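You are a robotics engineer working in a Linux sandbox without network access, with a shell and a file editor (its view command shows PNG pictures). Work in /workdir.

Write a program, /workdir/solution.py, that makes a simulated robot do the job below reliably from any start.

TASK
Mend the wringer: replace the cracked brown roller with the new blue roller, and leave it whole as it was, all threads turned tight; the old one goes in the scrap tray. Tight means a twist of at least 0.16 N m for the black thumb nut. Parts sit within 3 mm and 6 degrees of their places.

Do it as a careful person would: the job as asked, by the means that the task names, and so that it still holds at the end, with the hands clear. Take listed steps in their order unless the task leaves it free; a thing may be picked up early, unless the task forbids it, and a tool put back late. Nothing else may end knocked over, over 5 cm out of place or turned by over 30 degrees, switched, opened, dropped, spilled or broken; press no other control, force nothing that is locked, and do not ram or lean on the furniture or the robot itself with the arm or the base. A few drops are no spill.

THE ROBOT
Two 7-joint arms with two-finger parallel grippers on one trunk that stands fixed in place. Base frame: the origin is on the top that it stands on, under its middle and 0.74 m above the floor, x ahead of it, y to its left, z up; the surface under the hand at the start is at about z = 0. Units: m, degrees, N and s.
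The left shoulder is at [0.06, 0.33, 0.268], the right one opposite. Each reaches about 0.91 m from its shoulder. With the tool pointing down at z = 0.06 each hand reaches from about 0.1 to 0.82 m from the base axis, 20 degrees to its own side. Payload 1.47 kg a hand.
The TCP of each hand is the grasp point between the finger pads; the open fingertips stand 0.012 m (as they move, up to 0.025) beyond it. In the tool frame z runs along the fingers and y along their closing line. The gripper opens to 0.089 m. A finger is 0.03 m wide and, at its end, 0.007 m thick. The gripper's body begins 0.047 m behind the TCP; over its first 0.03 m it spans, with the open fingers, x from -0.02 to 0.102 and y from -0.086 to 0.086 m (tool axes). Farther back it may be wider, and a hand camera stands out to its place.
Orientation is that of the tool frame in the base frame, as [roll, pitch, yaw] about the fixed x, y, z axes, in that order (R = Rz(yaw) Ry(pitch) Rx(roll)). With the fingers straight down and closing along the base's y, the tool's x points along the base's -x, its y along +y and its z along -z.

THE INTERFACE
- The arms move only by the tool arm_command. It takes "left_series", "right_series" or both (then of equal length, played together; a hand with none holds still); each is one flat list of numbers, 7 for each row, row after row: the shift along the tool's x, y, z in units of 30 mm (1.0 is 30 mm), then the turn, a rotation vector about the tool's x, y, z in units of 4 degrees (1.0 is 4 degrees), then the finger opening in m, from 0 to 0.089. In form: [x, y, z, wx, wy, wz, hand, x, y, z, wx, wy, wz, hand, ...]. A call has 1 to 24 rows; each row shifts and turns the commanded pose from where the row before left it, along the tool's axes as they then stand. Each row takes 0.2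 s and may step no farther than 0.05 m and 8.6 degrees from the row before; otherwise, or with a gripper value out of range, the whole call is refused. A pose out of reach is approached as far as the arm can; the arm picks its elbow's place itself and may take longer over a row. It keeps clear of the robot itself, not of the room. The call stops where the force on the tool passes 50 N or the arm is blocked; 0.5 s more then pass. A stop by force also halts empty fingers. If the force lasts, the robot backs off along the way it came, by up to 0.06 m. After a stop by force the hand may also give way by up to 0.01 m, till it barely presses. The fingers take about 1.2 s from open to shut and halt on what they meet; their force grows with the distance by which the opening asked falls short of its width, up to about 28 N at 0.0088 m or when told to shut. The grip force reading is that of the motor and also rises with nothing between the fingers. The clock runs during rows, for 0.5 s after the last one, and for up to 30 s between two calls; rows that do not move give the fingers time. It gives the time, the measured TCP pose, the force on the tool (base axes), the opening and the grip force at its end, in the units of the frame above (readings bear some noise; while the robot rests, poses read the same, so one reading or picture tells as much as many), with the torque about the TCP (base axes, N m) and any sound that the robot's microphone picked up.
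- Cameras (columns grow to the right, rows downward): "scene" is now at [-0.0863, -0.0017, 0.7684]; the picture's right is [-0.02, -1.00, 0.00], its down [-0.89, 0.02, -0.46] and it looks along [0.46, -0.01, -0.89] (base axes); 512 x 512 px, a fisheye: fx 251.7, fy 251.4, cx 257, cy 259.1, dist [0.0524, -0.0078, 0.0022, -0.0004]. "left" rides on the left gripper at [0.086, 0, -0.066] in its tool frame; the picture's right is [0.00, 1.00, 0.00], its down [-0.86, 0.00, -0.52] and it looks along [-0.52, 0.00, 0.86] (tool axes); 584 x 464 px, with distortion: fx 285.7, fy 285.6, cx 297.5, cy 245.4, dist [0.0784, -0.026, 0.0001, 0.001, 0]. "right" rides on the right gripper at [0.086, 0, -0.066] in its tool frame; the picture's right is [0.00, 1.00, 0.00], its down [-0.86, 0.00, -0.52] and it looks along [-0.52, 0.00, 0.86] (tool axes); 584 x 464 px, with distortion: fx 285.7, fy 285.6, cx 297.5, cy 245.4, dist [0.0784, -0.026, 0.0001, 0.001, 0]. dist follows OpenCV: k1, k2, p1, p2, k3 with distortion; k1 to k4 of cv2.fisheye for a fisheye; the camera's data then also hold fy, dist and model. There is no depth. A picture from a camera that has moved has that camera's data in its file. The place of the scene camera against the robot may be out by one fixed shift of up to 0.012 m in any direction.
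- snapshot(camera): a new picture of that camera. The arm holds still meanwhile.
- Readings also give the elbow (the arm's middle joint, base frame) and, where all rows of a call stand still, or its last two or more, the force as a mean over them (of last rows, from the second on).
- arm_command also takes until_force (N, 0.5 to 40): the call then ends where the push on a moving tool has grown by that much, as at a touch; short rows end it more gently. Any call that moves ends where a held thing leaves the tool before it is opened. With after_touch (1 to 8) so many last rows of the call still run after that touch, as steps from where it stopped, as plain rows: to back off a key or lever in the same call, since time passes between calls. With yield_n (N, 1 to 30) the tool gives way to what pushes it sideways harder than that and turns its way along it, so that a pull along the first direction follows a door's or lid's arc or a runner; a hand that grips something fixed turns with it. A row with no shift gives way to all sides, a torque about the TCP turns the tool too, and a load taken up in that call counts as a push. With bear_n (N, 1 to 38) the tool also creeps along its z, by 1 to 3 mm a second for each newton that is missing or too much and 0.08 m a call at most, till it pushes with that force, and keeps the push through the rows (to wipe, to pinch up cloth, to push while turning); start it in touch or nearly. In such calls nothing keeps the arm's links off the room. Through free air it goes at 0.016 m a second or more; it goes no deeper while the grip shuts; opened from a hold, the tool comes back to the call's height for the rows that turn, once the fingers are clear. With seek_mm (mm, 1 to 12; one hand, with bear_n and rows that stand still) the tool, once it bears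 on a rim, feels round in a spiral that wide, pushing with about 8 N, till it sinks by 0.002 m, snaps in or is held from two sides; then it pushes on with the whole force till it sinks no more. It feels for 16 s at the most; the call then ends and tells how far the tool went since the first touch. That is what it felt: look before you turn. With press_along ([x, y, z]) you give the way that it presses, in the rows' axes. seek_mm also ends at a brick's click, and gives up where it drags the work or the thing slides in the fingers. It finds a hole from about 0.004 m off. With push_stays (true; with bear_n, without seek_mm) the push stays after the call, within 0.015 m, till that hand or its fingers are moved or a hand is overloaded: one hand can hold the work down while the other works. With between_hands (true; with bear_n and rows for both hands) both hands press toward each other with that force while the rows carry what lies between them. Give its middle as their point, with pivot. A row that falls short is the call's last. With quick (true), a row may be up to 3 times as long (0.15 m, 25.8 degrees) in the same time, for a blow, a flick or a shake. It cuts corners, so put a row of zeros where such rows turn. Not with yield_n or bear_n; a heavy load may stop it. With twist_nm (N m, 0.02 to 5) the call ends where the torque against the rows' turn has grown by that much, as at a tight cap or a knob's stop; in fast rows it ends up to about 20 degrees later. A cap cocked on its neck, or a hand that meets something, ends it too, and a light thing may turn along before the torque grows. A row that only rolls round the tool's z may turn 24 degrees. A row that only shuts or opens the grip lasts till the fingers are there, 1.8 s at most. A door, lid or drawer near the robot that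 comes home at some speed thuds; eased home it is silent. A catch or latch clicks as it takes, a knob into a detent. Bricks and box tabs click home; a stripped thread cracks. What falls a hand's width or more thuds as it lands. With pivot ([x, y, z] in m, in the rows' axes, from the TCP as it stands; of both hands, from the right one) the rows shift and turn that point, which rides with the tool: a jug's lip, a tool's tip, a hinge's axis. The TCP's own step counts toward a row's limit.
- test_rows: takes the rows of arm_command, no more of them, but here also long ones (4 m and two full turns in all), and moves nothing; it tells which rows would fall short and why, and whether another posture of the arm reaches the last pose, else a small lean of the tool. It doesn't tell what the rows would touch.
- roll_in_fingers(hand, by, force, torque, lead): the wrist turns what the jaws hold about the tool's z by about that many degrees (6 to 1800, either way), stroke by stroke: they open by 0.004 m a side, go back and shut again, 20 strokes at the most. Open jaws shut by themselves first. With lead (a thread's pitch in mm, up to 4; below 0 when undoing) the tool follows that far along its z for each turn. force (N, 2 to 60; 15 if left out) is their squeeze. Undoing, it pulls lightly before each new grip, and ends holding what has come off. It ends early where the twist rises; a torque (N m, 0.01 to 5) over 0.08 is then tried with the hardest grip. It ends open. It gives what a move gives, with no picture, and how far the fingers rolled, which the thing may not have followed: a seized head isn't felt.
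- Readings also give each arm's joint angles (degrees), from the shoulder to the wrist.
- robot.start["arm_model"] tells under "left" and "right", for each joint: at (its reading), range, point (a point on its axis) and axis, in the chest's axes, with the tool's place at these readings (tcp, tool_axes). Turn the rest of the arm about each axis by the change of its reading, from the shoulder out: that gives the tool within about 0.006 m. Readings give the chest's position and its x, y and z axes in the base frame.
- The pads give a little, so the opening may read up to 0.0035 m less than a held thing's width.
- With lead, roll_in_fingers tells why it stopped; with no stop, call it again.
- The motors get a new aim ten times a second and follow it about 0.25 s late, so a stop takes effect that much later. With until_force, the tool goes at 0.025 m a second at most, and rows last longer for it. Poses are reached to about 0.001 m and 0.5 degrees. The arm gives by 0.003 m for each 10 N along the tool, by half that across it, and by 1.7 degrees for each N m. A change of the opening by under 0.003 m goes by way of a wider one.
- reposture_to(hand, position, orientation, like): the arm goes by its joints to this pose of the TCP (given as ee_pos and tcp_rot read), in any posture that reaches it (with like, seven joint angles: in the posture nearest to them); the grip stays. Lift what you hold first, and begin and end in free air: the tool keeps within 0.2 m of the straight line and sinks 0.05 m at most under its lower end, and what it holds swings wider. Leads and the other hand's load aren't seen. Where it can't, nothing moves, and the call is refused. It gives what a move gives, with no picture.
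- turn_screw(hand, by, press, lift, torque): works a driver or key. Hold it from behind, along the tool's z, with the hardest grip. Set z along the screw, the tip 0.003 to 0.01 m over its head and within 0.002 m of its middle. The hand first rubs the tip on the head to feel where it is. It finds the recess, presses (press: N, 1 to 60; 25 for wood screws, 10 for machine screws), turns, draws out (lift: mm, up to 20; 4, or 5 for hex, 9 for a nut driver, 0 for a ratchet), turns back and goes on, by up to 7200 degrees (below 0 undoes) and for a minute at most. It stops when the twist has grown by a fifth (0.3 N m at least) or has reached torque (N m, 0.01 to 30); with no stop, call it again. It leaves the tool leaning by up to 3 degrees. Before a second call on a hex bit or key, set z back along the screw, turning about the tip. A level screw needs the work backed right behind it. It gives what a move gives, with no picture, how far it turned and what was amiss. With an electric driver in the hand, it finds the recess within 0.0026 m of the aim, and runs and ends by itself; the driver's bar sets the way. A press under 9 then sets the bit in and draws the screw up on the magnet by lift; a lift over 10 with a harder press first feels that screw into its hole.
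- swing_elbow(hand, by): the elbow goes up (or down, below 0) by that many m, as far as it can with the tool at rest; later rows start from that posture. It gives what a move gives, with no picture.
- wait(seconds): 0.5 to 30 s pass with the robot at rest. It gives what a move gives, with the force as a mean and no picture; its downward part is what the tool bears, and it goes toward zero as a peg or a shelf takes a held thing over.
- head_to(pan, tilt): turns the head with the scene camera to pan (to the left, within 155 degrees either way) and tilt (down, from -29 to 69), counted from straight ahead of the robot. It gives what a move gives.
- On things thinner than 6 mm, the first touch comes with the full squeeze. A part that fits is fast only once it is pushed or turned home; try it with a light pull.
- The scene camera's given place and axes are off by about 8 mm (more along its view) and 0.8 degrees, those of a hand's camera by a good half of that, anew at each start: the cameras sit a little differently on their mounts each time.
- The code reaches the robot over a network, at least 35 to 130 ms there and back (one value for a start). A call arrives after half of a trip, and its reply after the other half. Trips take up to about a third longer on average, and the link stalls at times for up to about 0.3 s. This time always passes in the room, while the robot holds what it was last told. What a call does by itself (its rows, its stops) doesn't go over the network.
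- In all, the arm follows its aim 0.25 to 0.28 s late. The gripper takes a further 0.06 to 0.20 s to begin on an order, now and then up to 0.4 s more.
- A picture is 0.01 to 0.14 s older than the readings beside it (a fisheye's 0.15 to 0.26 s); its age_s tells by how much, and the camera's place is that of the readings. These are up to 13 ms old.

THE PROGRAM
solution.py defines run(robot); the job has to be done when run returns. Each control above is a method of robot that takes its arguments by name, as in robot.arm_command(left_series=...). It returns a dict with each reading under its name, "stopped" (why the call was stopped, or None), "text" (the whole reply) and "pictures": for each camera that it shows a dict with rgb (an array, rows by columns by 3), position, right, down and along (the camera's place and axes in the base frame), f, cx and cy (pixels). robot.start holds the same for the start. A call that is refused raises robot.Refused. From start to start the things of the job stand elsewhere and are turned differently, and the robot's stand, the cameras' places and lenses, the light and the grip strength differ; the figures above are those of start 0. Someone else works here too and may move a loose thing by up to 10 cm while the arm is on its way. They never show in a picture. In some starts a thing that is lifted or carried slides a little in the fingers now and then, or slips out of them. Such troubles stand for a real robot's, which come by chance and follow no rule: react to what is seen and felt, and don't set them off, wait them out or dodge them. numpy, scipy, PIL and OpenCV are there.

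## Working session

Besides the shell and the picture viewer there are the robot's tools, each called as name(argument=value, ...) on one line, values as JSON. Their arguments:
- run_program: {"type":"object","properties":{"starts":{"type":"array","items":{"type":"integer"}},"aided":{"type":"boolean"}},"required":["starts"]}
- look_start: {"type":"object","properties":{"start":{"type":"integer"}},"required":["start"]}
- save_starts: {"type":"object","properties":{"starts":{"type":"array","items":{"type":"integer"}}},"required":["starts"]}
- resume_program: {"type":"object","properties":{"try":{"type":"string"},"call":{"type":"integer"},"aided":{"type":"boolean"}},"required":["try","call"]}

Start 0 reads:
time: 0.0
left_ee_pos: [0.389, 0.0453, 0.4432]
left_tcp_rot: [-180.0, 0.0, 180.0]
left_contact_force: [0.5, 0.4, -0.6]
left_ft_torque: [0.0, 0.0, 0.0]
left_grip_width: 0.089
left_finger_force: 0.1
left_joint angles: [36.4, -4.1, 4.2, 85.8, 0.3, 98.3, -139.4]
left_elbow: [0.0848, 0.3069, 0.5649]
right_ee_pos: [0.3041, -0.2468, 0.4811]
right_tcp_rot: [-180.0, 0.0, -180.0]
right_contact_force: [0.3, 0.1, 0.0]
right_ft_torque: [0.0, 0.02, -0.01]
right_grip_width: 0.0888
right_finger_force: 0.0
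right_joint angles: [70.9, -40.2, -24.8, 102.8, -17.2, 113.7, -135.7]
right_elbow: [0.0325, -0.4825, 0.5218]
chest position: [0.0001, 0.0002, 0.2679]
chest axes: [[1.0, 0.0, 0.0], [0.0, 1.0, 0.0], [0.0, 0.0, 1.0]]
head pan, tilt: [-1.4, 62.8]
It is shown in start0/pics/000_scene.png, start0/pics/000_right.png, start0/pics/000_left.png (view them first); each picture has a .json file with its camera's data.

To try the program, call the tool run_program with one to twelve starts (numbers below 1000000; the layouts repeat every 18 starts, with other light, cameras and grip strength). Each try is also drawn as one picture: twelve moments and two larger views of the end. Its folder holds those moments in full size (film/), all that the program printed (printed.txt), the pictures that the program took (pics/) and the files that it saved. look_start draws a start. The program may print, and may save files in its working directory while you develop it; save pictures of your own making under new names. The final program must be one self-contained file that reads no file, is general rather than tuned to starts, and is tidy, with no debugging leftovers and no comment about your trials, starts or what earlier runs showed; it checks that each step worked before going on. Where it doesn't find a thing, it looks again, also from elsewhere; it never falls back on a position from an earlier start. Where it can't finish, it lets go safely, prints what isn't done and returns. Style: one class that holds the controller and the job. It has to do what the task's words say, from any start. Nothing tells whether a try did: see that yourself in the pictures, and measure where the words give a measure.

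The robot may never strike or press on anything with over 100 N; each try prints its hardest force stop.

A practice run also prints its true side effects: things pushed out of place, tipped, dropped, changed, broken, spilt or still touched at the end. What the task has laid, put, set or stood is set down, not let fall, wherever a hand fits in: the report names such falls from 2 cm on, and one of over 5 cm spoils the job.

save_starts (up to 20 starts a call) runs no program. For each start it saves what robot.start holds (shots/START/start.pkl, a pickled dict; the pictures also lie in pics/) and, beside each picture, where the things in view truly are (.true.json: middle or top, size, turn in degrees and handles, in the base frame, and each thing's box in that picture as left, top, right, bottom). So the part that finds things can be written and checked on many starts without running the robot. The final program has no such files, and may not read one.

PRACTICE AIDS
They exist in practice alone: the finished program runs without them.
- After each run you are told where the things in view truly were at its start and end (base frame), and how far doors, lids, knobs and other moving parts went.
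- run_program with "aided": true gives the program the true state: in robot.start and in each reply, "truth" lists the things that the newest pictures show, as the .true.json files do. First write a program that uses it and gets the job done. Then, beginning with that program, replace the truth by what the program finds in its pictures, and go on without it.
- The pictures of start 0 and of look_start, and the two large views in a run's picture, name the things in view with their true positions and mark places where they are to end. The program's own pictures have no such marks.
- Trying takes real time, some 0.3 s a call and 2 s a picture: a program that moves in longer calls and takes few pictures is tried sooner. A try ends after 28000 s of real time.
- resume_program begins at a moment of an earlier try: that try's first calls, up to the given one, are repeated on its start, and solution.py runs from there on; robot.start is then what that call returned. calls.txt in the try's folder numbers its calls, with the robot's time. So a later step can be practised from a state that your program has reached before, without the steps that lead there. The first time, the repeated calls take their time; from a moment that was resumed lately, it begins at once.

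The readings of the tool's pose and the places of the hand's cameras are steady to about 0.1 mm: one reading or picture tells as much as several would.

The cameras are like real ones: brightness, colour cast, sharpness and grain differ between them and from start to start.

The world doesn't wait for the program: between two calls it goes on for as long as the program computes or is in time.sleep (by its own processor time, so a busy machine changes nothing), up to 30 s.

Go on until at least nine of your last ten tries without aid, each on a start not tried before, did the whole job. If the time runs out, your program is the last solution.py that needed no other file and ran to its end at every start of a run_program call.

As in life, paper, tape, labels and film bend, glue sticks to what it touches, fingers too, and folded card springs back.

```bash
cd /workdir; ls -laR . | head -50; cat start0/pics/*.json; nproc; free -g; python3 -c "import cv2, scipy, numpy; print(cv2.__version__, scipy.__version__, numpy.__version__)"; pip list 2>/dev/null
```

```text
.:
total 16
drwxr-xr-x  4 agent agent 4096 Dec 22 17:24 .
drwxr-xr-x 22 root  root  4096 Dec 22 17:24 ..
drwxr-xr-x  2 agent agent 4096 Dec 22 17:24 pics
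drwxr-xr-x  3 agent agent 4096 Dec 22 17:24 start0

./pics:
total 8
drwxr-xr-x 2 agent agent 4096 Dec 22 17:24 .
drwxr-xr-x 4 agent agent 4096 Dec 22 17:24 ..

./start0:
total 12
drwxr-xr-x 3 agent agent 4096 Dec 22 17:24 .
drwxr-xr-x 4 agent agent 4096 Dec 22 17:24 ..
drwxr-xr-x 2 agent agent 4096 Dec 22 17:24 pics

./start0/pics:
total 1068
drwxr-xr-x 2 agent agent   4096 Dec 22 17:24 .
drwxr-xr-x 3 agent agent   4096 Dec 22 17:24 ..
-rw-r--r-- 1 agent agent    271 Jan  1  1970 000_left.json
-rw-r--r-- 1 agent agent 342902 Jan  1  1970 000_left.png
-rw-r--r-- 1 agent agent    272 Jan  1  1970 000_right.json
-rw-r--r-- 1 agent agent 345490 Jan  1  1970 000_right.png
-rw-r--r-- 1 agent agent    276 Jan  1  1970 000_scene.json
-rw-r--r-- 1 agent agent 377913 Jan  1  1970 000_scene.png
{"position": [0.3018, 0.0449, 0.5091], "right": [0.0004, 1.0, 0.0005], "down": [0.8559, -0.0005, 0.5172], "along": [0.5172, 0.0002, -0.8559], "f": 285.7, "cx": 297.5, "cy": 245.4, "fy": 285.6, "dist": [0.0784, -0.026, 0.0001, 0.001, 0], "model": "radial", "age_s": 0.037}{"position": [0.2174, -0.2459, 0.5471], "right": [0.0003, 1.0, 0.0004], "down": [0.8558, -0.0005, 0.5173], "along": [0.5173, 0.0002, -0.8558], "f": 285.7, "cx": 297.5, "cy": 245.4, "fy": 285.6, "dist": [0.0784, -0.026, 0.0001, 0.001, 0], "model": "radial", "age_s": 0.049}{"position": [-0.0863, -0.0017, 0.7684], "right": [-0.0241, -0.9997, 0.0], "down": [-0.889, 0.0214, -0.4574], "along": [0.4573, -0.011, -0.8893], "f": 251.7, "cx": 257.0, "cy": 259.1, "fy": 251.4, "dist": [0.0524, -0.0078, 0.0022, -0.0004], "model": "fisheye", "age_s": 0.179}2
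               total        used        free      shared  buff/cache   available
Mem:               3           0           3           0           0           3
Swap:              0           0           0
4.12.0 1.16.1 2.3.5
```

View /workdir/start0/pics/000_scene.png

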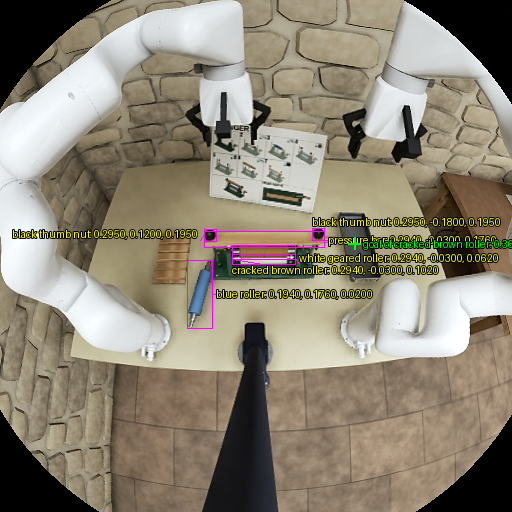

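View /workdir/start0/pics/000_right.png

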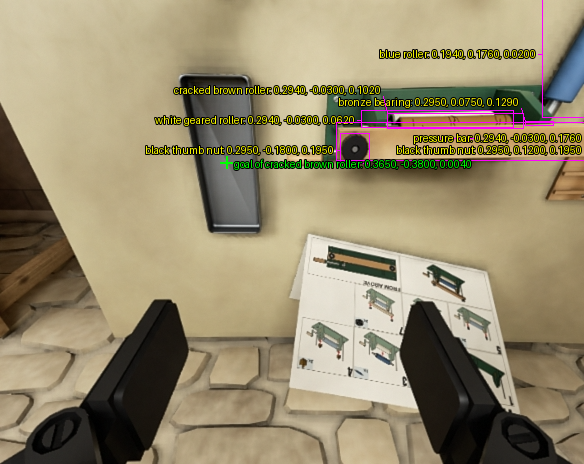

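View /workdir/start0/pics/000_left.png

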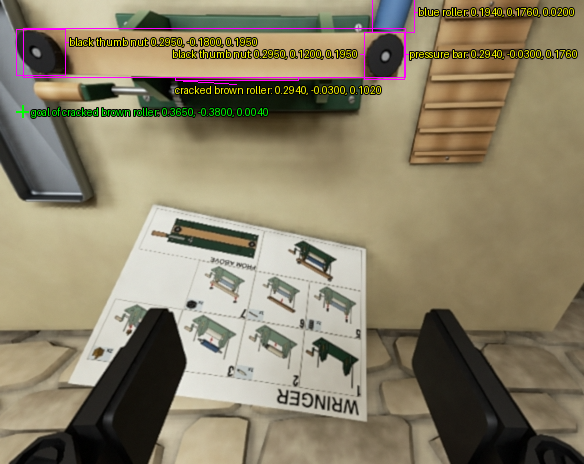

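save_starts(starts=[0,1,2,3,4,5,6,7,8,9,10,11,12,13,14,15,16,17])

```text
shots/0: start.pkl, pics/000_scene.true.json, pics/000_right.true.json, pics/000_left.true.json
shots/1: start.pkl, pics/000_scene.true.json, pics/000_right.true.json, pics/000_left.true.json
shots/2: start.pkl, pics/000_scene.true.json, pics/000_right.true.json, pics/000_left.true.json
shots/3: start.pkl, pics/000_scene.true.json, pics/000_right.true.json, pics/000_left.true.json
shots/4: start.pkl, pics/000_scene.true.json, pics/000_right.true.json, pics/000_left.true.json
shots/5: start.pkl, pics/000_scene.true.json, pics/000_right.true.json, pics/000_left.true.json
shots/6: start.pkl, pics/000_scene.true.json, pics/000_right.true.json, pics/000_left.true.json
shots/7: start.pkl, pics/000_scene.true.json, pics/000_right.true.json, pics/000_left.true.json
shots/8: start.pkl, pics/000_scene.true.json, pics/000_right.true.json, pics/000_left.true.json
shots/9: start.pkl, pics/000_scene.true.json, pics/000_right.true.json, pics/000_left.true.json
shots/10: start.pkl, pics/000_scene.true.json, pics/000_right.true.json, pics/000_left.true.json
shots/11: start.pkl, pics/000_scene.true.json, pics/000_right.true.json, pics/000_left.true.json
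shots/12: start.pkl, pics/000_scene.true.json, pics/000_right.true.json, pics/000_left.true.json
shots/13: start.pkl, pics/000_scene.true.json, pics/000_right.true.json, pics/000_left.true.json
shots/14: start.pkl, pics/000_scene.true.json, pics/000_right.true.json, pics/000_left.true.json
shots/15: start.pkl, pics/000_scene.true.json, pics/000_right.true.json, pics/000_left.true.json
shots/16: start.pkl, pics/000_scene.true.json, pics/000_right.true.json, pics/000_left.true.json
shots/17: start.pkl, pics/000_scene.true.json, pics/000_right.true.json, pics/000_left.true.json
```

```bash
cd /workdir; cat shots/0/pics/000_scene.true.json; echo; cat shots/0/pics/000_right.true.json; echo; python3 -c "
import pickle
s=pickle.load(open('shots/0/start.pkl','rb'))
for k,v in s.items():
    if k=='pictures':
        for c,p in v.items(): print(c,{a:(b if a!='rgb' else b.shape) for a,b in p.items()})
    else: print(k,v)
"
```

```text
{"time_s": 0.0, "things": [{"name": "white geared roller", "centre": [0.294, -0.03, 0.062], "size": [0.236, 0.04, 0.04], "yaw": -90.0, "tilt": 6, "foot_top_z": [0.04, 0.084], "box": [232, 254, 295, 264]}, {"name": "blue roller", "centre": [0.194, 0.176, 0.02], "size": [0.236, 0.04, 0.04], "yaw": 169.0, "tilt": 0, "foot_top_z": [0.0, 0.04], "box": [187, 260, 212, 328]}, {"name": "pressure bar", "centre": [0.294, -0.03, 0.176], "size": [0.336, 0.034, 0.02], "yaw": -90.0, "tilt": 1, "foot_top_z": [0.165, 0.186], "box": [204, 231, 324, 247]}, {"name": "bronze bearing", "centre": [0.295, 0.075, 0.129], "size": [0.024, 0.024, 0.042], "yaw": -90.0, "tilt": 1, "foot_top_z": [0.108, 0.15]}, {"name": "black thumb nut", "centre": [0.295, 0.12, 0.195], "size": [0.031, 0.031, 0.017], "yaw": -90.0, "tilt": 0, "foot_top_z": [0.187, 0.204], "box": [204, 229, 216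, 241]}, {"name": "black thumb nut", "centre": [0.295, -0.18, 0.195], "size": [0.031, 0.031, 0.017], "yaw": -90.0, "tilt": 0, "foot_top_z": [0.187, 0.204], "box": [312, 228, 324, 240]}, {"name": "cracked brown roller", "centre": [0.294, -0.03, 0.102], "size": [0.236, 0.04, 0.04], "yaw": -90.0, "tilt": 6, "foot_top_z": [0.08, 0.124], "box": [232, 245, 295, 259]}, {"name": "wringer scrap", "top": [0.365, -0.38, 0.004], "size": [0.104, 0.274], "yaw": -90.0}]}
{"time_s": 0.0, "things": [{"name": "white geared roller", "centre": [0.294, -0.03, 0.062], "size": [0.236, 0.04, 0.04], "yaw": -90.0, "tilt": 6, "foot_top_z": [0.04, 0.084], "box": [361, 110, 513, 127]}, {"name": "blue roller", "centre": [0.194, 0.176, 0.02], "size": [0.236, 0.04, 0.04], "yaw": 169.0, "tilt": 0, "foot_top_z": [0.0, 0.04], "box": [542, -5, 614, 117]}, {"name": "pressure bar", "centre": [0.294, -0.03, 0.176], "size": [0.336, 0.034, 0.02], "yaw": -90.0, "tilt": 1, "foot_top_z": [0.165, 0.186], "box": [336, 122, 614, 160]}, {"name": "bronze bearing", "centre": [0.295, 0.075, 0.129], "size": [0.024, 0.024, 0.042], "yaw": -90.0, "tilt": 1, "foot_top_z": [0.108, 0.15], "box": [525, 121, 553, 125]}, {"name": "black thumb nut", "centre": [0.295, 0.12, 0.195], "size": [0.031, 0.031, 0.017], "yaw": -90.0, "tilt": 0, "foot_top_z": [0.187, 0.204], "box": [603, 134, 614, 159]}, {"name": "black thumb nut", "centre": [0.295, -0.18, 0.195], "size": [0.031, 0.031, 0.017], "yaw": -90.0, "tilt": 0, "foot_top_z": [0.187, 0.204], "box": [340, 133, 369, 163]}, {"name": "cracked brown roller", "centre": [0.294, -0.03, 0.102], "size": [0.236, 0.04, 0.04], "yaw": -90.0, "tilt": 6, "foot_top_z": [0.08, 0.124], "box": [387, 113, 523, 128]}, {"name": "wringer scrap", "top": [0.365, -0.38, 0.004], "size": [0.104, 0.274], "yaw": -90.0}]}
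stopped None
text time: 0.0
left_ee_pos: [0.389, 0.0453, 0.4432]
left_tcp_rot: [-180.0, 0.0, 180.0]
left_contact_force: [0.5, 0.4, -0.6]
left_ft_torque: [0.0, 0.0, 0.0]
left_grip_width: 0.089
left_finger_force: 0.1
left_joint angles: [36.4, -4.1, 4.2, 85.8, 0.3, 98.3, -139.4]
left_elbow: [0.0848, 0.3069, 0.5649]
right_ee_pos: [0.3041, -0.2468, 0.4811]
right_tcp_rot: [-180.0, 0.0, -180.0]
right_contact_force: [0.3, 0.1, 0.0]
right_ft_torque: [0.0, 0.02, -0.01]
right_grip_width: 0.0888
right_finger_force: 0.0
right_joint angles: [70.9, -40.2, -24.8, 102.8, -17.2, 113.7, -135.7]
right_elbow: [0.0325, -0.4825, 0.5218]
chest position: [0.0001, 0.0002, 0.2679]
chest axes: [[1.0, 0.0, 0.0], [0.0, 1.0, 0.0], [0.0, 0.0, 1.0]]
head pan, tilt: [-1.4, 62.8]
time 0.0
left_ee_pos [0.389, 0.0453, 0.4432]
left_tcp_rot [-180.0, 0.0, 180.0]
left_contact_force [0.5, 0.4, -0.6]
left_ft_torque [0.0, 0.0, 0.0]
left_grip_width 0.089
left_finger_force 0.1
left_joint angles [36.4, -4.1, 4.2, 85.8, 0.3, 98.3, -139.4]
left_elbow [0.0848, 0.3069, 0.5649]
right_ee_pos [0.3041, -0.2468, 0.4811]
right_tcp_rot [-180.0, 0.0, -180.0]
right_contact_force [0.3, 0.1, 0.0]
right_ft_torque [0.0, 0.02, -0.01]
right_grip_width 0.0888
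right_finger_force 0.0
right_joint angles [70.9, -40.2, -24.8, 102.8, -17.2, 113.7, -135.7]
right_elbow [0.0325, -0.4825, 0.5218]
chest position [0.0001, 0.0002, 0.2679]
chest axes [[1.0, 0.0, 0.0], [0.0, 1.0, 0.0], [0.0, 0.0, 1.0]]
head pan, tilt [-1.4, 62.8]
scene {'position': array([-0.0863, -0.0017,  0.7684]), 'right': array([-0.0241, -0.9997,  0.    ]), 'down': array([-0.889 ,  0.0214, -0.4574]), 'along': array([ 0.4573, -0.011 , -0.8893]), 'f': 251.7, 'cx': 257.0, 'cy': 259.1, 'fy': 251.4, 'dist': array([ 0.0524, -0.0078,  0.0022, -0.0004]), 'model': 'fisheye', 'age_s': 0.179, 'rgb': (512, 512, 3)}
right {'position': array([ 0.2174, -0.2459,  0.5471]), 'right': array([3.e-04, 1.e+00, 4.e-04]), 'down': array([ 8.558e-01, -5.000e-04,  5.173e-01]), 'along': array([ 5.173e-01,  2.000e-04, -8.558e-01]), 'f': 285.7, 'cx': 297.5, 'cy': 245.4, 'fy': 285.6, 'dist': array([ 0.0784, -0.026 ,  0.0001,  0.001 ,  0.    ]), 'model': 'radial', 'age_s': 0.049, 'rgb': (464, 584, 3)}
left {'position': array([0.3018, 0.0449, 0.5091]), 'right': array([4.e-04, 1.e+00, 5.e-04]), 'down': array([ 8.559e-01, -5.000e-04,  5.172e-01]), 'along': array([ 5.172e-01,  2.000e-04, -8.559e-01]), 'f': 285.7, 'cx': 297.5, 'cy': 245.4, 'fy': 285.6, 'dist': array([ 0.0784, -0.026 ,  0.0001,  0.001 ,  0.    ]), 'model': 'radial', 'age_s': 0.037, 'rgb': (464, 584, 3)}
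arm_model {'left': {'at': [36.39, -4.13, 4.2, 85.84, 0.3, 98.28, -139.37], 'range': [[-175.0, 175.0], [-116.0, 118.0], [-175.0, 175.0], [-3.0, 181.0], [-175.0, 175.0], [-95.0, 178.0], [-175.0, 175.0]], 'point': [[0.06, 0.33, 0.0], [0.06, 0.33, 0.0], [0.043, 0.3425, 0.2923], [0.0828, 0.3084, 0.296], [0.3313, 0.0947, 0.422], [0.3313, 0.0947, 0.422], [0.389, 0.0452, 0.325]], 'axis': [[0.0, 0.0, -1.0], [0.5933, 0.805, 0.0], [0.0579, -0.0427, -0.9974], [0.6506, 0.7594, 0.0053], [-0.751, 0.6444, -0.144], [0.6512, 0.7589, 0.0001], [0.0, -0.0001, 1.0]], 'slides': [False, False, False, False, False, False, False], 'tcp': [0.389, 0.0452, 0.1752], 'tool_axes': [[-1.0, 0.0, 0.0], [0.0, 1.0, 0.0001], [0.0, 0.0001, -1.0]]}, 'right': {'at': [70.92, -40.24, -24.83, 102.81, -17.23, 113.73, -135.65], 'range': [[-175.0, 175.0], [-116.0, 118.0], [-175.0, 175.0], [-3.0, 181.0], [-175.0, 175.0], [-95.0, 178.0], [-175.0, 175.0]], 'point': [[0.06, -0.33, 0.0], [0.06, -0.33, 0.0], [-0.0019, -0.5089, 0.2237], [0.0308, -0.4817, 0.2545], [0.2498, -0.2998, 0.4601], [0.2498, -0.2998, 0.4601], [0.3042, -0.2467, 0.3631]], 'axis': [[0.0, 0.0, 1.0], [-0.945, 0.327, 0.0], [-0.2112, -0.6105, 0.7633], [-0.7529, 0.5997, 0.2713], [0.6547, 0.6398, 0.4025], [-0.699, 0.7151, 0.0001], [0.0, 0.0001, -1.0]], 'slides': [False, False, False, False, False, False, False], 'tcp': [0.3042, -0.2467, 0.2133], 'tool_axes': [[-1.0, 0.0, 0.0], [0.0, 1.0, 0.0001], [0.0, 0.0001, -1.0]]}}
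```

```bash
cd /workdir; cat > lst.py <<'E'
import pickle, json, numpy as np
for i in range(18):
    s=pickle.load(open(f'shots/{i}/start.pkl','rb'))
    th={}
    for c in ['scene','left','right']:
        for t in json.load(open(f'shots/{i}/pics/000_{c}.true.json'))['things']:
            th[(t['name'],tuple(t.get('centre',t.get('top'))))]=t
    print('==',i,s['left_ee_pos'],s['left_tcp_rot'],s['right_ee_pos'],s['right_tcp_rot'],s['head pan, tilt'],s['chest position'],s['pictures']['scene']['position'])
    for k in sorted(th):
        t=th[k]; print('    ',k[0],k[1],t['size'],t['yaw'],t.get('tilt'))
E
python3 lst.py
python3 -c "
from PIL import Image
W=Image.new('RGB',(1536,1536))
for k in range(2):
  for i in range(9):
    im=Image.open(f'shots/{k*9+i}/pics/000_scene.png').crop((106,100,406,400)).resize((512,512),Image.LANCZOS)
    W.paste(im,((i%3)*512,(i//3)*512))
  W.save(f'pics/scenes{k}.png')
"
```

```text
== 0 [0.389, 0.0453, 0.4432] [-180.0, 0.0, 180.0] [0.3041, -0.2468, 0.4811] [-180.0, 0.0, -180.0] [-1.4, 62.8] [0.0001, 0.0002, 0.2679] [-0.0863 -0.0017  0.7684]
     black thumb nut (0.295, -0.18, 0.195) [0.031, 0.031, 0.017] -90.0 0
     black thumb nut (0.295, 0.12, 0.195) [0.031, 0.031, 0.017] -90.0 0
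     blue roller (0.194, 0.176, 0.02) [0.236, 0.04, 0.04] 169.0 0
     bronze bearing (0.295, 0.075, 0.129) [0.024, 0.024, 0.042] -90.0 1
     cracked brown roller (0.294, -0.03, 0.102) [0.236, 0.04, 0.04] -90.0 6
     pressure bar (0.294, -0.03, 0.176) [0.336, 0.034, 0.02] -90.0 1
     white geared roller (0.294, -0.03, 0.062) [0.236, 0.04, 0.04] -90.0 6
     wringer scrap (0.365, -0.38, 0.004) [0.104, 0.274] -90.0 None
== 1 [0.0687, 0.7305, 0.3977] [180.0, 0.0, -180.0] [0.3203, 0.0032, 0.4772] [-180.0, 0.0, 180.0] [18.1, 65.7] [0.0, -0.0002, 0.2681] [-0.0943  0.0215  0.7648]
     black thumb nut (0.195, 0.17, 0.195) [0.031, 0.031, 0.017] -90.0 0
     black thumb nut (0.195, 0.47, 0.195) [0.031, 0.031, 0.017] -90.0 0
     blue roller (0.057, 0.507, 0.02) [0.236, 0.04, 0.04] -67.0 0
     bronze bearing (0.195, 0.425, 0.129) [0.024, 0.024, 0.042] -90.0 1
     cracked brown roller (0.195, 0.32, 0.102) [0.236, 0.04, 0.04] -90.0 6
     pressure bar (0.194, 0.32, 0.176) [0.336, 0.034, 0.02] -90.0 1
     pressure spring (0.195, 0.425, 0.151) [0.018, 0.018, 0.03] -90.0 1
     white geared roller (0.195, 0.32, 0.062) [0.236, 0.04, 0.04] -90.0 6
     wringer scrap (0.265, -0.03, 0.004) [0.104, 0.274] -90.0 None
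== 2 [0.3124, 0.3905, 0.4517] [180.0, 0.0, 180.0] [0.5499, -0.3301, 0.3571] [-180.0, 0.1, 179.9] [7.0, 68.8] [-0.0, -0.0003, 0.2681] [-0.0965  0.0079  0.7612]
     black thumb nut (0.295, 0.17, 0.195) [0.031, 0.031, 0.017] -90.0 0
     black thumb nut (0.295, 0.47, 0.195) [0.031, 0.031, 0.017] -90.0 0
     bronze bearing (0.295, 0.425, 0.129) [0.024, 0.024, 0.042] -90.0 1
     cracked brown roller (0.294, 0.32, 0.102) [0.236, 0.04, 0.04] -90.0 6
     pressure bar (0.294, 0.32, 0.176) [0.336, 0.034, 0.02] -90.0 1
     white geared roller (0.294, 0.32, 0.062) [0.236, 0.04, 0.04] -90.0 6
     wringer scrap (0.365, -0.03, 0.004) [0.104, 0.274] -90.0 None
== 3 [0.3189, 0.0322, 0.3923] [180.0, 0.0, -180.0] [0.2985, -0.2537, 0.4131] [180.0, 0.0, -180.0] [19.6, 55.2] [-0.0001, -0.0001, 0.2679] [-0.0802  0.0283  0.7789]
     black thumb nut (0.295, -0.18, 0.195) [0.031, 0.031, 0.017] -90.0 0
     black thumb nut (0.295, 0.12, 0.195) [0.031, 0.031, 0.017] -90.0 0
     blue roller (0.248, 0.195, 0.02) [0.236, 0.04, 0.04] 175.0 0
     bronze bearing (0.295, -0.135, 0.129) [0.024, 0.024, 0.042] -90.0 1
     bronze bearing (0.295, 0.075, 0.129) [0.024, 0.024, 0.042] -90.0 1
     cracked brown roller (0.294, -0.03, 0.102) [0.236, 0.04, 0.04] -90.0 6
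     leaflet (0.637, -0.028, 0.133) [0.42, 0.193, 0.265] -105.0 0
     pressure bar (0.294, -0.03, 0.176) [0.336, 0.034, 0.02] -90.0 1
     scrap tray (0.365, -0.38, 0.015) [0.11, 0.28, 0.03] -90.0 0
     white geared roller (0.294, -0.03, 0.062) [0.236, 0.04, 0.04] -90.0 6
     wringer scrap (0.365, -0.38, 0.004) [0.104, 0.274] -90.0 None
== 4 [0.3762, 0.1086, 0.433] [180.0, 0.0, -180.0] [0.3206, -0.2249, 0.4362] [180.0, 0.0, -180.0] [0.1, 47.9] [0.0001, 0.0001, 0.268] [-6.610e-02  2.000e-04  7.902e-01]
     black thumb nut (0.245, -0.13, 0.195) [0.031, 0.031, 0.017] -90.0 0
     black thumb nut (0.245, 0.17, 0.195) [0.031, 0.031, 0.017] -90.0 0
     blue roller (0.257, 0.21, 0.02) [0.236, 0.04, 0.04] -179.0 174
     cracked brown roller (0.244, 0.02, 0.102) [0.236, 0.04, 0.04] -90.0 6
     pressure bar (0.244, 0.02, 0.176) [0.336, 0.034, 0.02] -90.0 1
     scrap tray (0.315, -0.33, 0.015) [0.11, 0.28, 0.03] -90.0 0
     white geared roller (0.244, 0.02, 0.062) [0.236, 0.04, 0.04] -90.0 6
     wringer scrap (0.315, -0.33, 0.004) [0.104, 0.274] -90.0 None
== 5 [0.3798, 0.0948, 0.3855] [-180.0, 0.0, -180.0] [0.3475, -0.1805, 0.3927] [180.0, 0.0, 180.0] [-33.2, 68.8] [-0.0, 0.0, 0.268] [-0.1064 -0.035   0.7612]
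     black thumb nut (0.295, -0.13, 0.195) [0.031, 0.031, 0.017] -90.0 0
     black thumb nut (0.295, 0.17, 0.195) [0.031, 0.031, 0.017] -90.0 0
     blue roller (0.12, 0.221, 0.02) [0.236, 0.04, 0.04] -4.0 0
     bronze bearing (0.295, 0.125, 0.129) [0.024, 0.024, 0.042] -90.0 1
     cracked brown roller (0.294, 0.02, 0.102) [0.236, 0.04, 0.04] -90.0 6
     leaflet (0.569, -0.018, 0.133) [0.42, 0.193, 0.265] -97.0 0
     pressure bar (0.294, 0.02, 0.176) [0.336, 0.034, 0.02] -90.0 1
     scrap tray (0.365, -0.33, 0.015) [0.11, 0.28, 0.03] -90.0 0
     white geared roller (0.294, 0.02, 0.062) [0.236, 0.04, 0.04] -90.0 6
     wringer scrap (0.365, -0.33, 0.004) [0.104, 0.274] -90.0 None
== 6 [0.3707, 0.1262, 0.4522] [-180.0, 0.0, 180.0] [0.3488, -0.1776, 0.4818] [180.0, 0.0, -180.0] [-26.7, 48.8] [-0.0002, 0.0, 0.268] [-0.077  -0.0417  0.7888]
     black thumb nut (0.295, -0.13, 0.195) [0.031, 0.031, 0.017] -90.0 0
     black thumb nut (0.295, 0.17, 0.195) [0.031, 0.031, 0.017] -90.0 0
     blue roller (0.162, 0.163, 0.02) [0.236, 0.04, 0.04] -105.0 0
     bronze bearing (0.295, 0.125, 0.129) [0.024, 0.024, 0.042] -90.0 1
     cracked brown roller (0.294, 0.02, 0.102) [0.236, 0.04, 0.04] -90.0 6
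     pressure bar (0.294, 0.02, 0.176) [0.336, 0.034, 0.02] -90.0 1
     white geared roller (0.294, 0.02, 0.062) [0.236, 0.04, 0.04] -90.0 6
     wringer scrap (0.365, -0.33, 0.004) [0.104, 0.274] -90.0 None
== 7 [0.3457, 0.1843, 0.4613] [-180.0, 0.0, -180.0] [0.3523, -0.1711, 0.4556] [-180.0, 0.0, -180.0] [13.1, 51.5] [0.0, 0.0, 0.2681] [-0.0727  0.0204  0.7846]
     black thumb nut (0.245, -0.08, 0.195) [0.031, 0.031, 0.017] -90.0 0
     black thumb nut (0.245, 0.22, 0.195) [0.031, 0.031, 0.017] -90.0 0
     blue roller (0.426, 0.204, 0.02) [0.236, 0.04, 0.04] -72.0 99
     cracked brown roller (0.244, 0.07, 0.102) [0.236, 0.04, 0.04] -90.0 6
     pressure bar (0.244, 0.07, 0.176) [0.336, 0.034, 0.02] -90.0 1
     white geared roller (0.244, 0.07, 0.062) [0.236, 0.04, 0.04] -90.0 6
     wringer scrap (0.315, -0.28, 0.004) [0.104, 0.274] -90.0 None
== 8 [0.3517, 0.4611, 0.4175] [-180.0, 0.0, 180.0] [0.4339, -0.33, 0.4175] [180.0, 0.0, -180.0] [24.1, 52.0] [-0.0, -0.0001, 0.268] [-0.0788  0.0363  0.7838]
     black thumb nut (0.295, 0.17, 0.195) [0.031, 0.031, 0.017] -90.0 0
     black thumb nut (0.295, 0.47, 0.195) [0.031, 0.031, 0.017] -90.0 0
     cracked brown roller (0.294, 0.32, 0.102) [0.236, 0.04, 0.04] -90.0 6
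     pressure bar (0.294, 0.32, 0.176) [0.336, 0.034, 0.02] -90.0 1
     white geared roller (0.294, 0.32, 0.062) [0.236, 0.04, 0.04] -90.0 6
     wringer scrap (0.365, -0.03, 0.004) [0.104, 0.274] -90.0 None
== 9 [0.3209, 0.4917, 0.4411] [-180.0, 0.0, 180.0] [0.434, -0.33, 0.3569] [-180.0, 0.0, -180.0] [44.3, 68.8] [0.0001, 0.0, 0.268] [-0.1141  0.0447  0.7612]
     black thumb nut (0.295, 0.17, 0.195) [0.031, 0.031, 0.017] -90.0 0
     black thumb nut (0.295, 0.47, 0.195) [0.031, 0.031, 0.017] -90.0 0
     blue roller (0.071, 0.518, 0.02) [0.236, 0.04, 0.04] 81.0 0
     cracked brown roller (0.294, 0.32, 0.102) [0.236, 0.04, 0.04] -90.0 6
     pressure bar (0.294, 0.32, 0.176) [0.336, 0.034, 0.02] -90.0 1
     white geared roller (0.294, 0.32, 0.062) [0.236, 0.04, 0.04] -90.0 6
     wringer scrap (0.365, -0.03, 0.004) [0.104, 0.274] -90.0 None
== 10 [0.0686, 0.7302, 0.422] [180.0, 0.0, -180.0] [0.3161, 0.0521, 0.4156] [-180.0, 0.0, 180.0] [31.4, 49.6] [-0.0001, 0.0, 0.2682] [-0.0815  0.0479  0.7876]
     black thumb nut (0.195, 0.17, 0.195) [0.031, 0.031, 0.017] -90.0 0
     black thumb nut (0.195, 0.47, 0.195) [0.031, 0.031, 0.017] -90.0 0
     blue roller (0.063, 0.631, 0.02) [0.236, 0.04, 0.04] -57.0 0
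     bronze bearing (0.195, 0.425, 0.129) [0.024, 0.024, 0.042] -90.0 1
     cracked brown roller (0.194, 0.32, 0.102) [0.236, 0.04, 0.04] -90.0 6
     pressure bar (0.194, 0.32, 0.176) [0.336, 0.034, 0.02] -90.0 1
     pressure spring (0.195, 0.425, 0.151) [0.018, 0.018, 0.03] -90.0 1
     scrap tray (0.265, -0.03, 0.015) [0.11, 0.28, 0.03] -90.0 0
     white geared roller (0.194, 0.32, 0.062) [0.236, 0.04, 0.04] -90.0 6
     wringer scrap (0.265, -0.03, 0.004) [0.104, 0.274] -90.0 None
== 11 [0.4179, 0.4519, 0.4507] [-180.0, 0.0, -180.0] [0.3271, -0.33, 0.3571] [-180.0, 0.0, 180.0] [18.6, 68.8] [0.0, 0.0, 0.268] [-0.0992  0.0204  0.7612]
     black thumb nut (0.295, 0.07, 0.195) [0.031, 0.031, 0.017] -90.0 0
     black thumb nut (0.295, 0.37, 0.195) [0.031, 0.031, 0.017] -90.0 0
     blue roller (0.206, 0.481, 0.02) [0.236, 0.04, 0.04] 136.0 0
     cracked brown roller (0.294, 0.22, 0.102) [0.236, 0.04, 0.04] -90.0 6
     pressure bar (0.294, 0.22, 0.176) [0.336, 0.034, 0.02] -90.0 1
     scrap tray (0.365, -0.13, 0.015) [0.11, 0.28, 0.03] -90.0 0
     white geared roller (0.294, 0.22, 0.062) [0.236, 0.04, 0.04] -90.0 6
     wringer scrap (0.365, -0.13, 0.004) [0.104, 0.274] -90.0 None
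== 12 [0.0684, 0.7304, 0.4633] [-180.0, 0.0, 180.0] [0.3175, 0.0429, 0.4434] [-180.0, 0.0, -180.0] [39.8, 61.6] [0.0001, -0.0, 0.268] [-0.102   0.0484  0.77  ]
     black thumb nut (0.195, 0.17, 0.195) [0.031, 0.031, 0.017] -90.0 0
     black thumb nut (0.195, 0.47, 0.195) [0.031, 0.031, 0.017] -90.0 0
     blue roller (0.058, 0.624, 0.02) [0.236, 0.04, 0.04] 87.0 0
     bronze bearing (0.195, 0.425, 0.129) [0.024, 0.024, 0.042] -90.0 1
     cracked brown roller (0.195, 0.32, 0.102) [0.236, 0.04, 0.04] -90.0 6
     pressure bar (0.194, 0.32, 0.176) [0.336, 0.034, 0.02] -90.0 1
     pressure spring (0.195, 0.425, 0.151) [0.018, 0.018, 0.03] -90.0 1
     scrap tray (0.265, -0.03, 0.015) [0.11, 0.28, 0.03] -90.0 0
     white geared roller (0.195, 0.32, 0.062) [0.236, 0.04, 0.04] -90.0 6
     wringer scrap (0.265, -0.03, 0.004) [0.104, 0.274] -90.0 None
== 13 [0.3792, 0.0974, 0.4004] [180.0, 0.0, 180.0] [0.3373, -0.1992, 0.4906] [179.9, 0.0, 180.0] [19.0, 68.8] [0.0, 0.0001, 0.268] [-0.0994  0.0208  0.7612]
     black thumb nut (0.295, -0.13, 0.195) [0.031, 0.031, 0.017] -90.0 0
     black thumb nut (0.295, 0.17, 0.195) [0.031, 0.031, 0.017] -90.0 0
     blue roller (0.144, 0.046, 0.02) [0.236, 0.04, 0.04] 73.0 0
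     cracked brown roller (0.294, 0.02, 0.102) [0.236, 0.04, 0.04] -90.0 6
     leaflet (0.669, 0.025, 0.133) [0.42, 0.193, 0.265] -97.0 0
     pressure bar (0.294, 0.02, 0.176) [0.336, 0.034, 0.02] -90.0 1
     white geared roller (0.294, 0.02, 0.062) [0.236, 0.04, 0.04] -90.0 6
     wringer scrap (0.365, -0.33, 0.004) [0.104, 0.274] -90.0 None
== 14 [0.0684, 0.7304, 0.3874] [180.0, 0.0, -180.0] [0.3143, 0.0626, 0.3918] [180.0, 0.0, 180.0] [40.0, 45.5] [-0.0001, -0.0001, 0.268] [-0.0859  0.062   0.7942]
     black thumb nut (0.195, 0.17, 0.195) [0.031, 0.031, 0.017] -90.0 0
     black thumb nut (0.195, 0.47, 0.195) [0.031, 0.031, 0.017] -90.0 0
     blue roller (-0.002, 0.724, 0.02) [0.236, 0.04, 0.04] 39.0 41
     bronze bearing (0.195, 0.425, 0.129) [0.024, 0.024, 0.042] -90.0 1
     cracked brown roller (0.195, 0.32, 0.102) [0.236, 0.04, 0.04] -90.0 6
     pressure bar (0.194, 0.32, 0.176) [0.336, 0.034, 0.02] -90.0 1
     pressure spring (0.195, 0.425, 0.151) [0.018, 0.018, 0.03] -90.0 1
     scrap tray (0.265, -0.03, 0.015) [0.11, 0.28, 0.03] -90.0 0
     white geared roller (0.195, 0.32, 0.062) [0.236, 0.04, 0.04] -90.0 6
     wringer scrap (0.265, -0.03, 0.004) [0.104, 0.274] -90.0 None
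== 15 [0.0685, 0.7306, 0.4065] [180.0, 0.0, -180.0] [0.3916, 0.0076, 0.4276] [180.0, 0.0, 180.0] [20.4, 61.7] [0.0002, 0.0001, 0.2678] [-0.0893  0.0262  0.7698]
     black thumb nut (0.195, 0.17, 0.195) [0.031, 0.031, 0.017] -90.0 0
     black thumb nut (0.195, 0.47, 0.195) [0.031, 0.031, 0.017] -90.0 0
     blue roller (0.145, 0.53, 0.02) [0.236, 0.04, 0.04] 163.0 96
     bronze bearing (0.195, 0.425, 0.129) [0.024, 0.024, 0.042] -90.0 1
     cracked brown roller (0.195, 0.32, 0.102) [0.236, 0.04, 0.04] -90.0 6
     pressure bar (0.194, 0.32, 0.176) [0.336, 0.034, 0.02] -90.0 1
     pressure spring (0.195, 0.425, 0.151) [0.018, 0.018, 0.03] -90.0 1
     scrap tray (0.265, -0.03, 0.015) [0.11, 0.28, 0.03] -90.0 0
     white geared roller (0.195, 0.32, 0.062) [0.236, 0.04, 0.04] -90.0 6
     wringer scrap (0.265, -0.03, 0.004) [0.104, 0.274] -90.0 None
== 16 [0.3798, 0.096, 0.3986] [180.0, 0.0, -180.0] [0.3455, -0.1841, 0.4535] [180.0, 0.0, -180.0] [29.7, 57.2] [-0.0, -0.0001, 0.268] [-0.0887  0.0407  0.7761]
     black thumb nut (0.295, -0.13, 0.195) [0.031, 0.031, 0.017] -90.0 0
     black thumb nut (0.295, 0.17, 0.195) [0.031, 0.031, 0.017] -90.0 0
     blue roller (0.194, 0.216, 0.02) [0.236, 0.04, 0.04] 73.0 0
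     cracked brown roller (0.294, 0.02, 0.102) [0.236, 0.04, 0.04] -90.0 6
     leaflet (0.586, 0.088, 0.133) [0.42, 0.193, 0.265] -98.0 0
     pressure bar (0.294, 0.02, 0.176) [0.336, 0.034, 0.02] -90.0 1
     white geared roller (0.294, 0.02, 0.062) [0.236, 0.04, 0.04] -90.0 6
     wringer scrap (0.365, -0.33, 0.004) [0.104, 0.274] -90.0 None
== 17 [0.3341, 0.3922, 0.4883] [180.0, 0.0, 180.0] [0.5495, -0.3301, 0.3566] [180.0, 0.0, 180.0] [32.4, 65.0] [0.0, -0.0001, 0.2679] [-0.1007  0.0376  0.7657]
     black thumb nut (0.295, 0.17, 0.195) [0.031, 0.031, 0.017] -90.0 0
     black thumb nut (0.295, 0.47, 0.195) [0.031, 0.031, 0.017] -90.0 0
     cracked brown roller (0.294, 0.32, 0.102) [0.236, 0.04, 0.04] -90.0 6
     pressure bar (0.294, 0.32, 0.176) [0.336, 0.034, 0.02] -90.0 1
     white geared roller (0.294, 0.32, 0.062) [0.236, 0.04, 0.04] -90.0 6
     wringer scrap (0.365, -0.03, 0.004) [0.104, 0.274] -90.0 None
```

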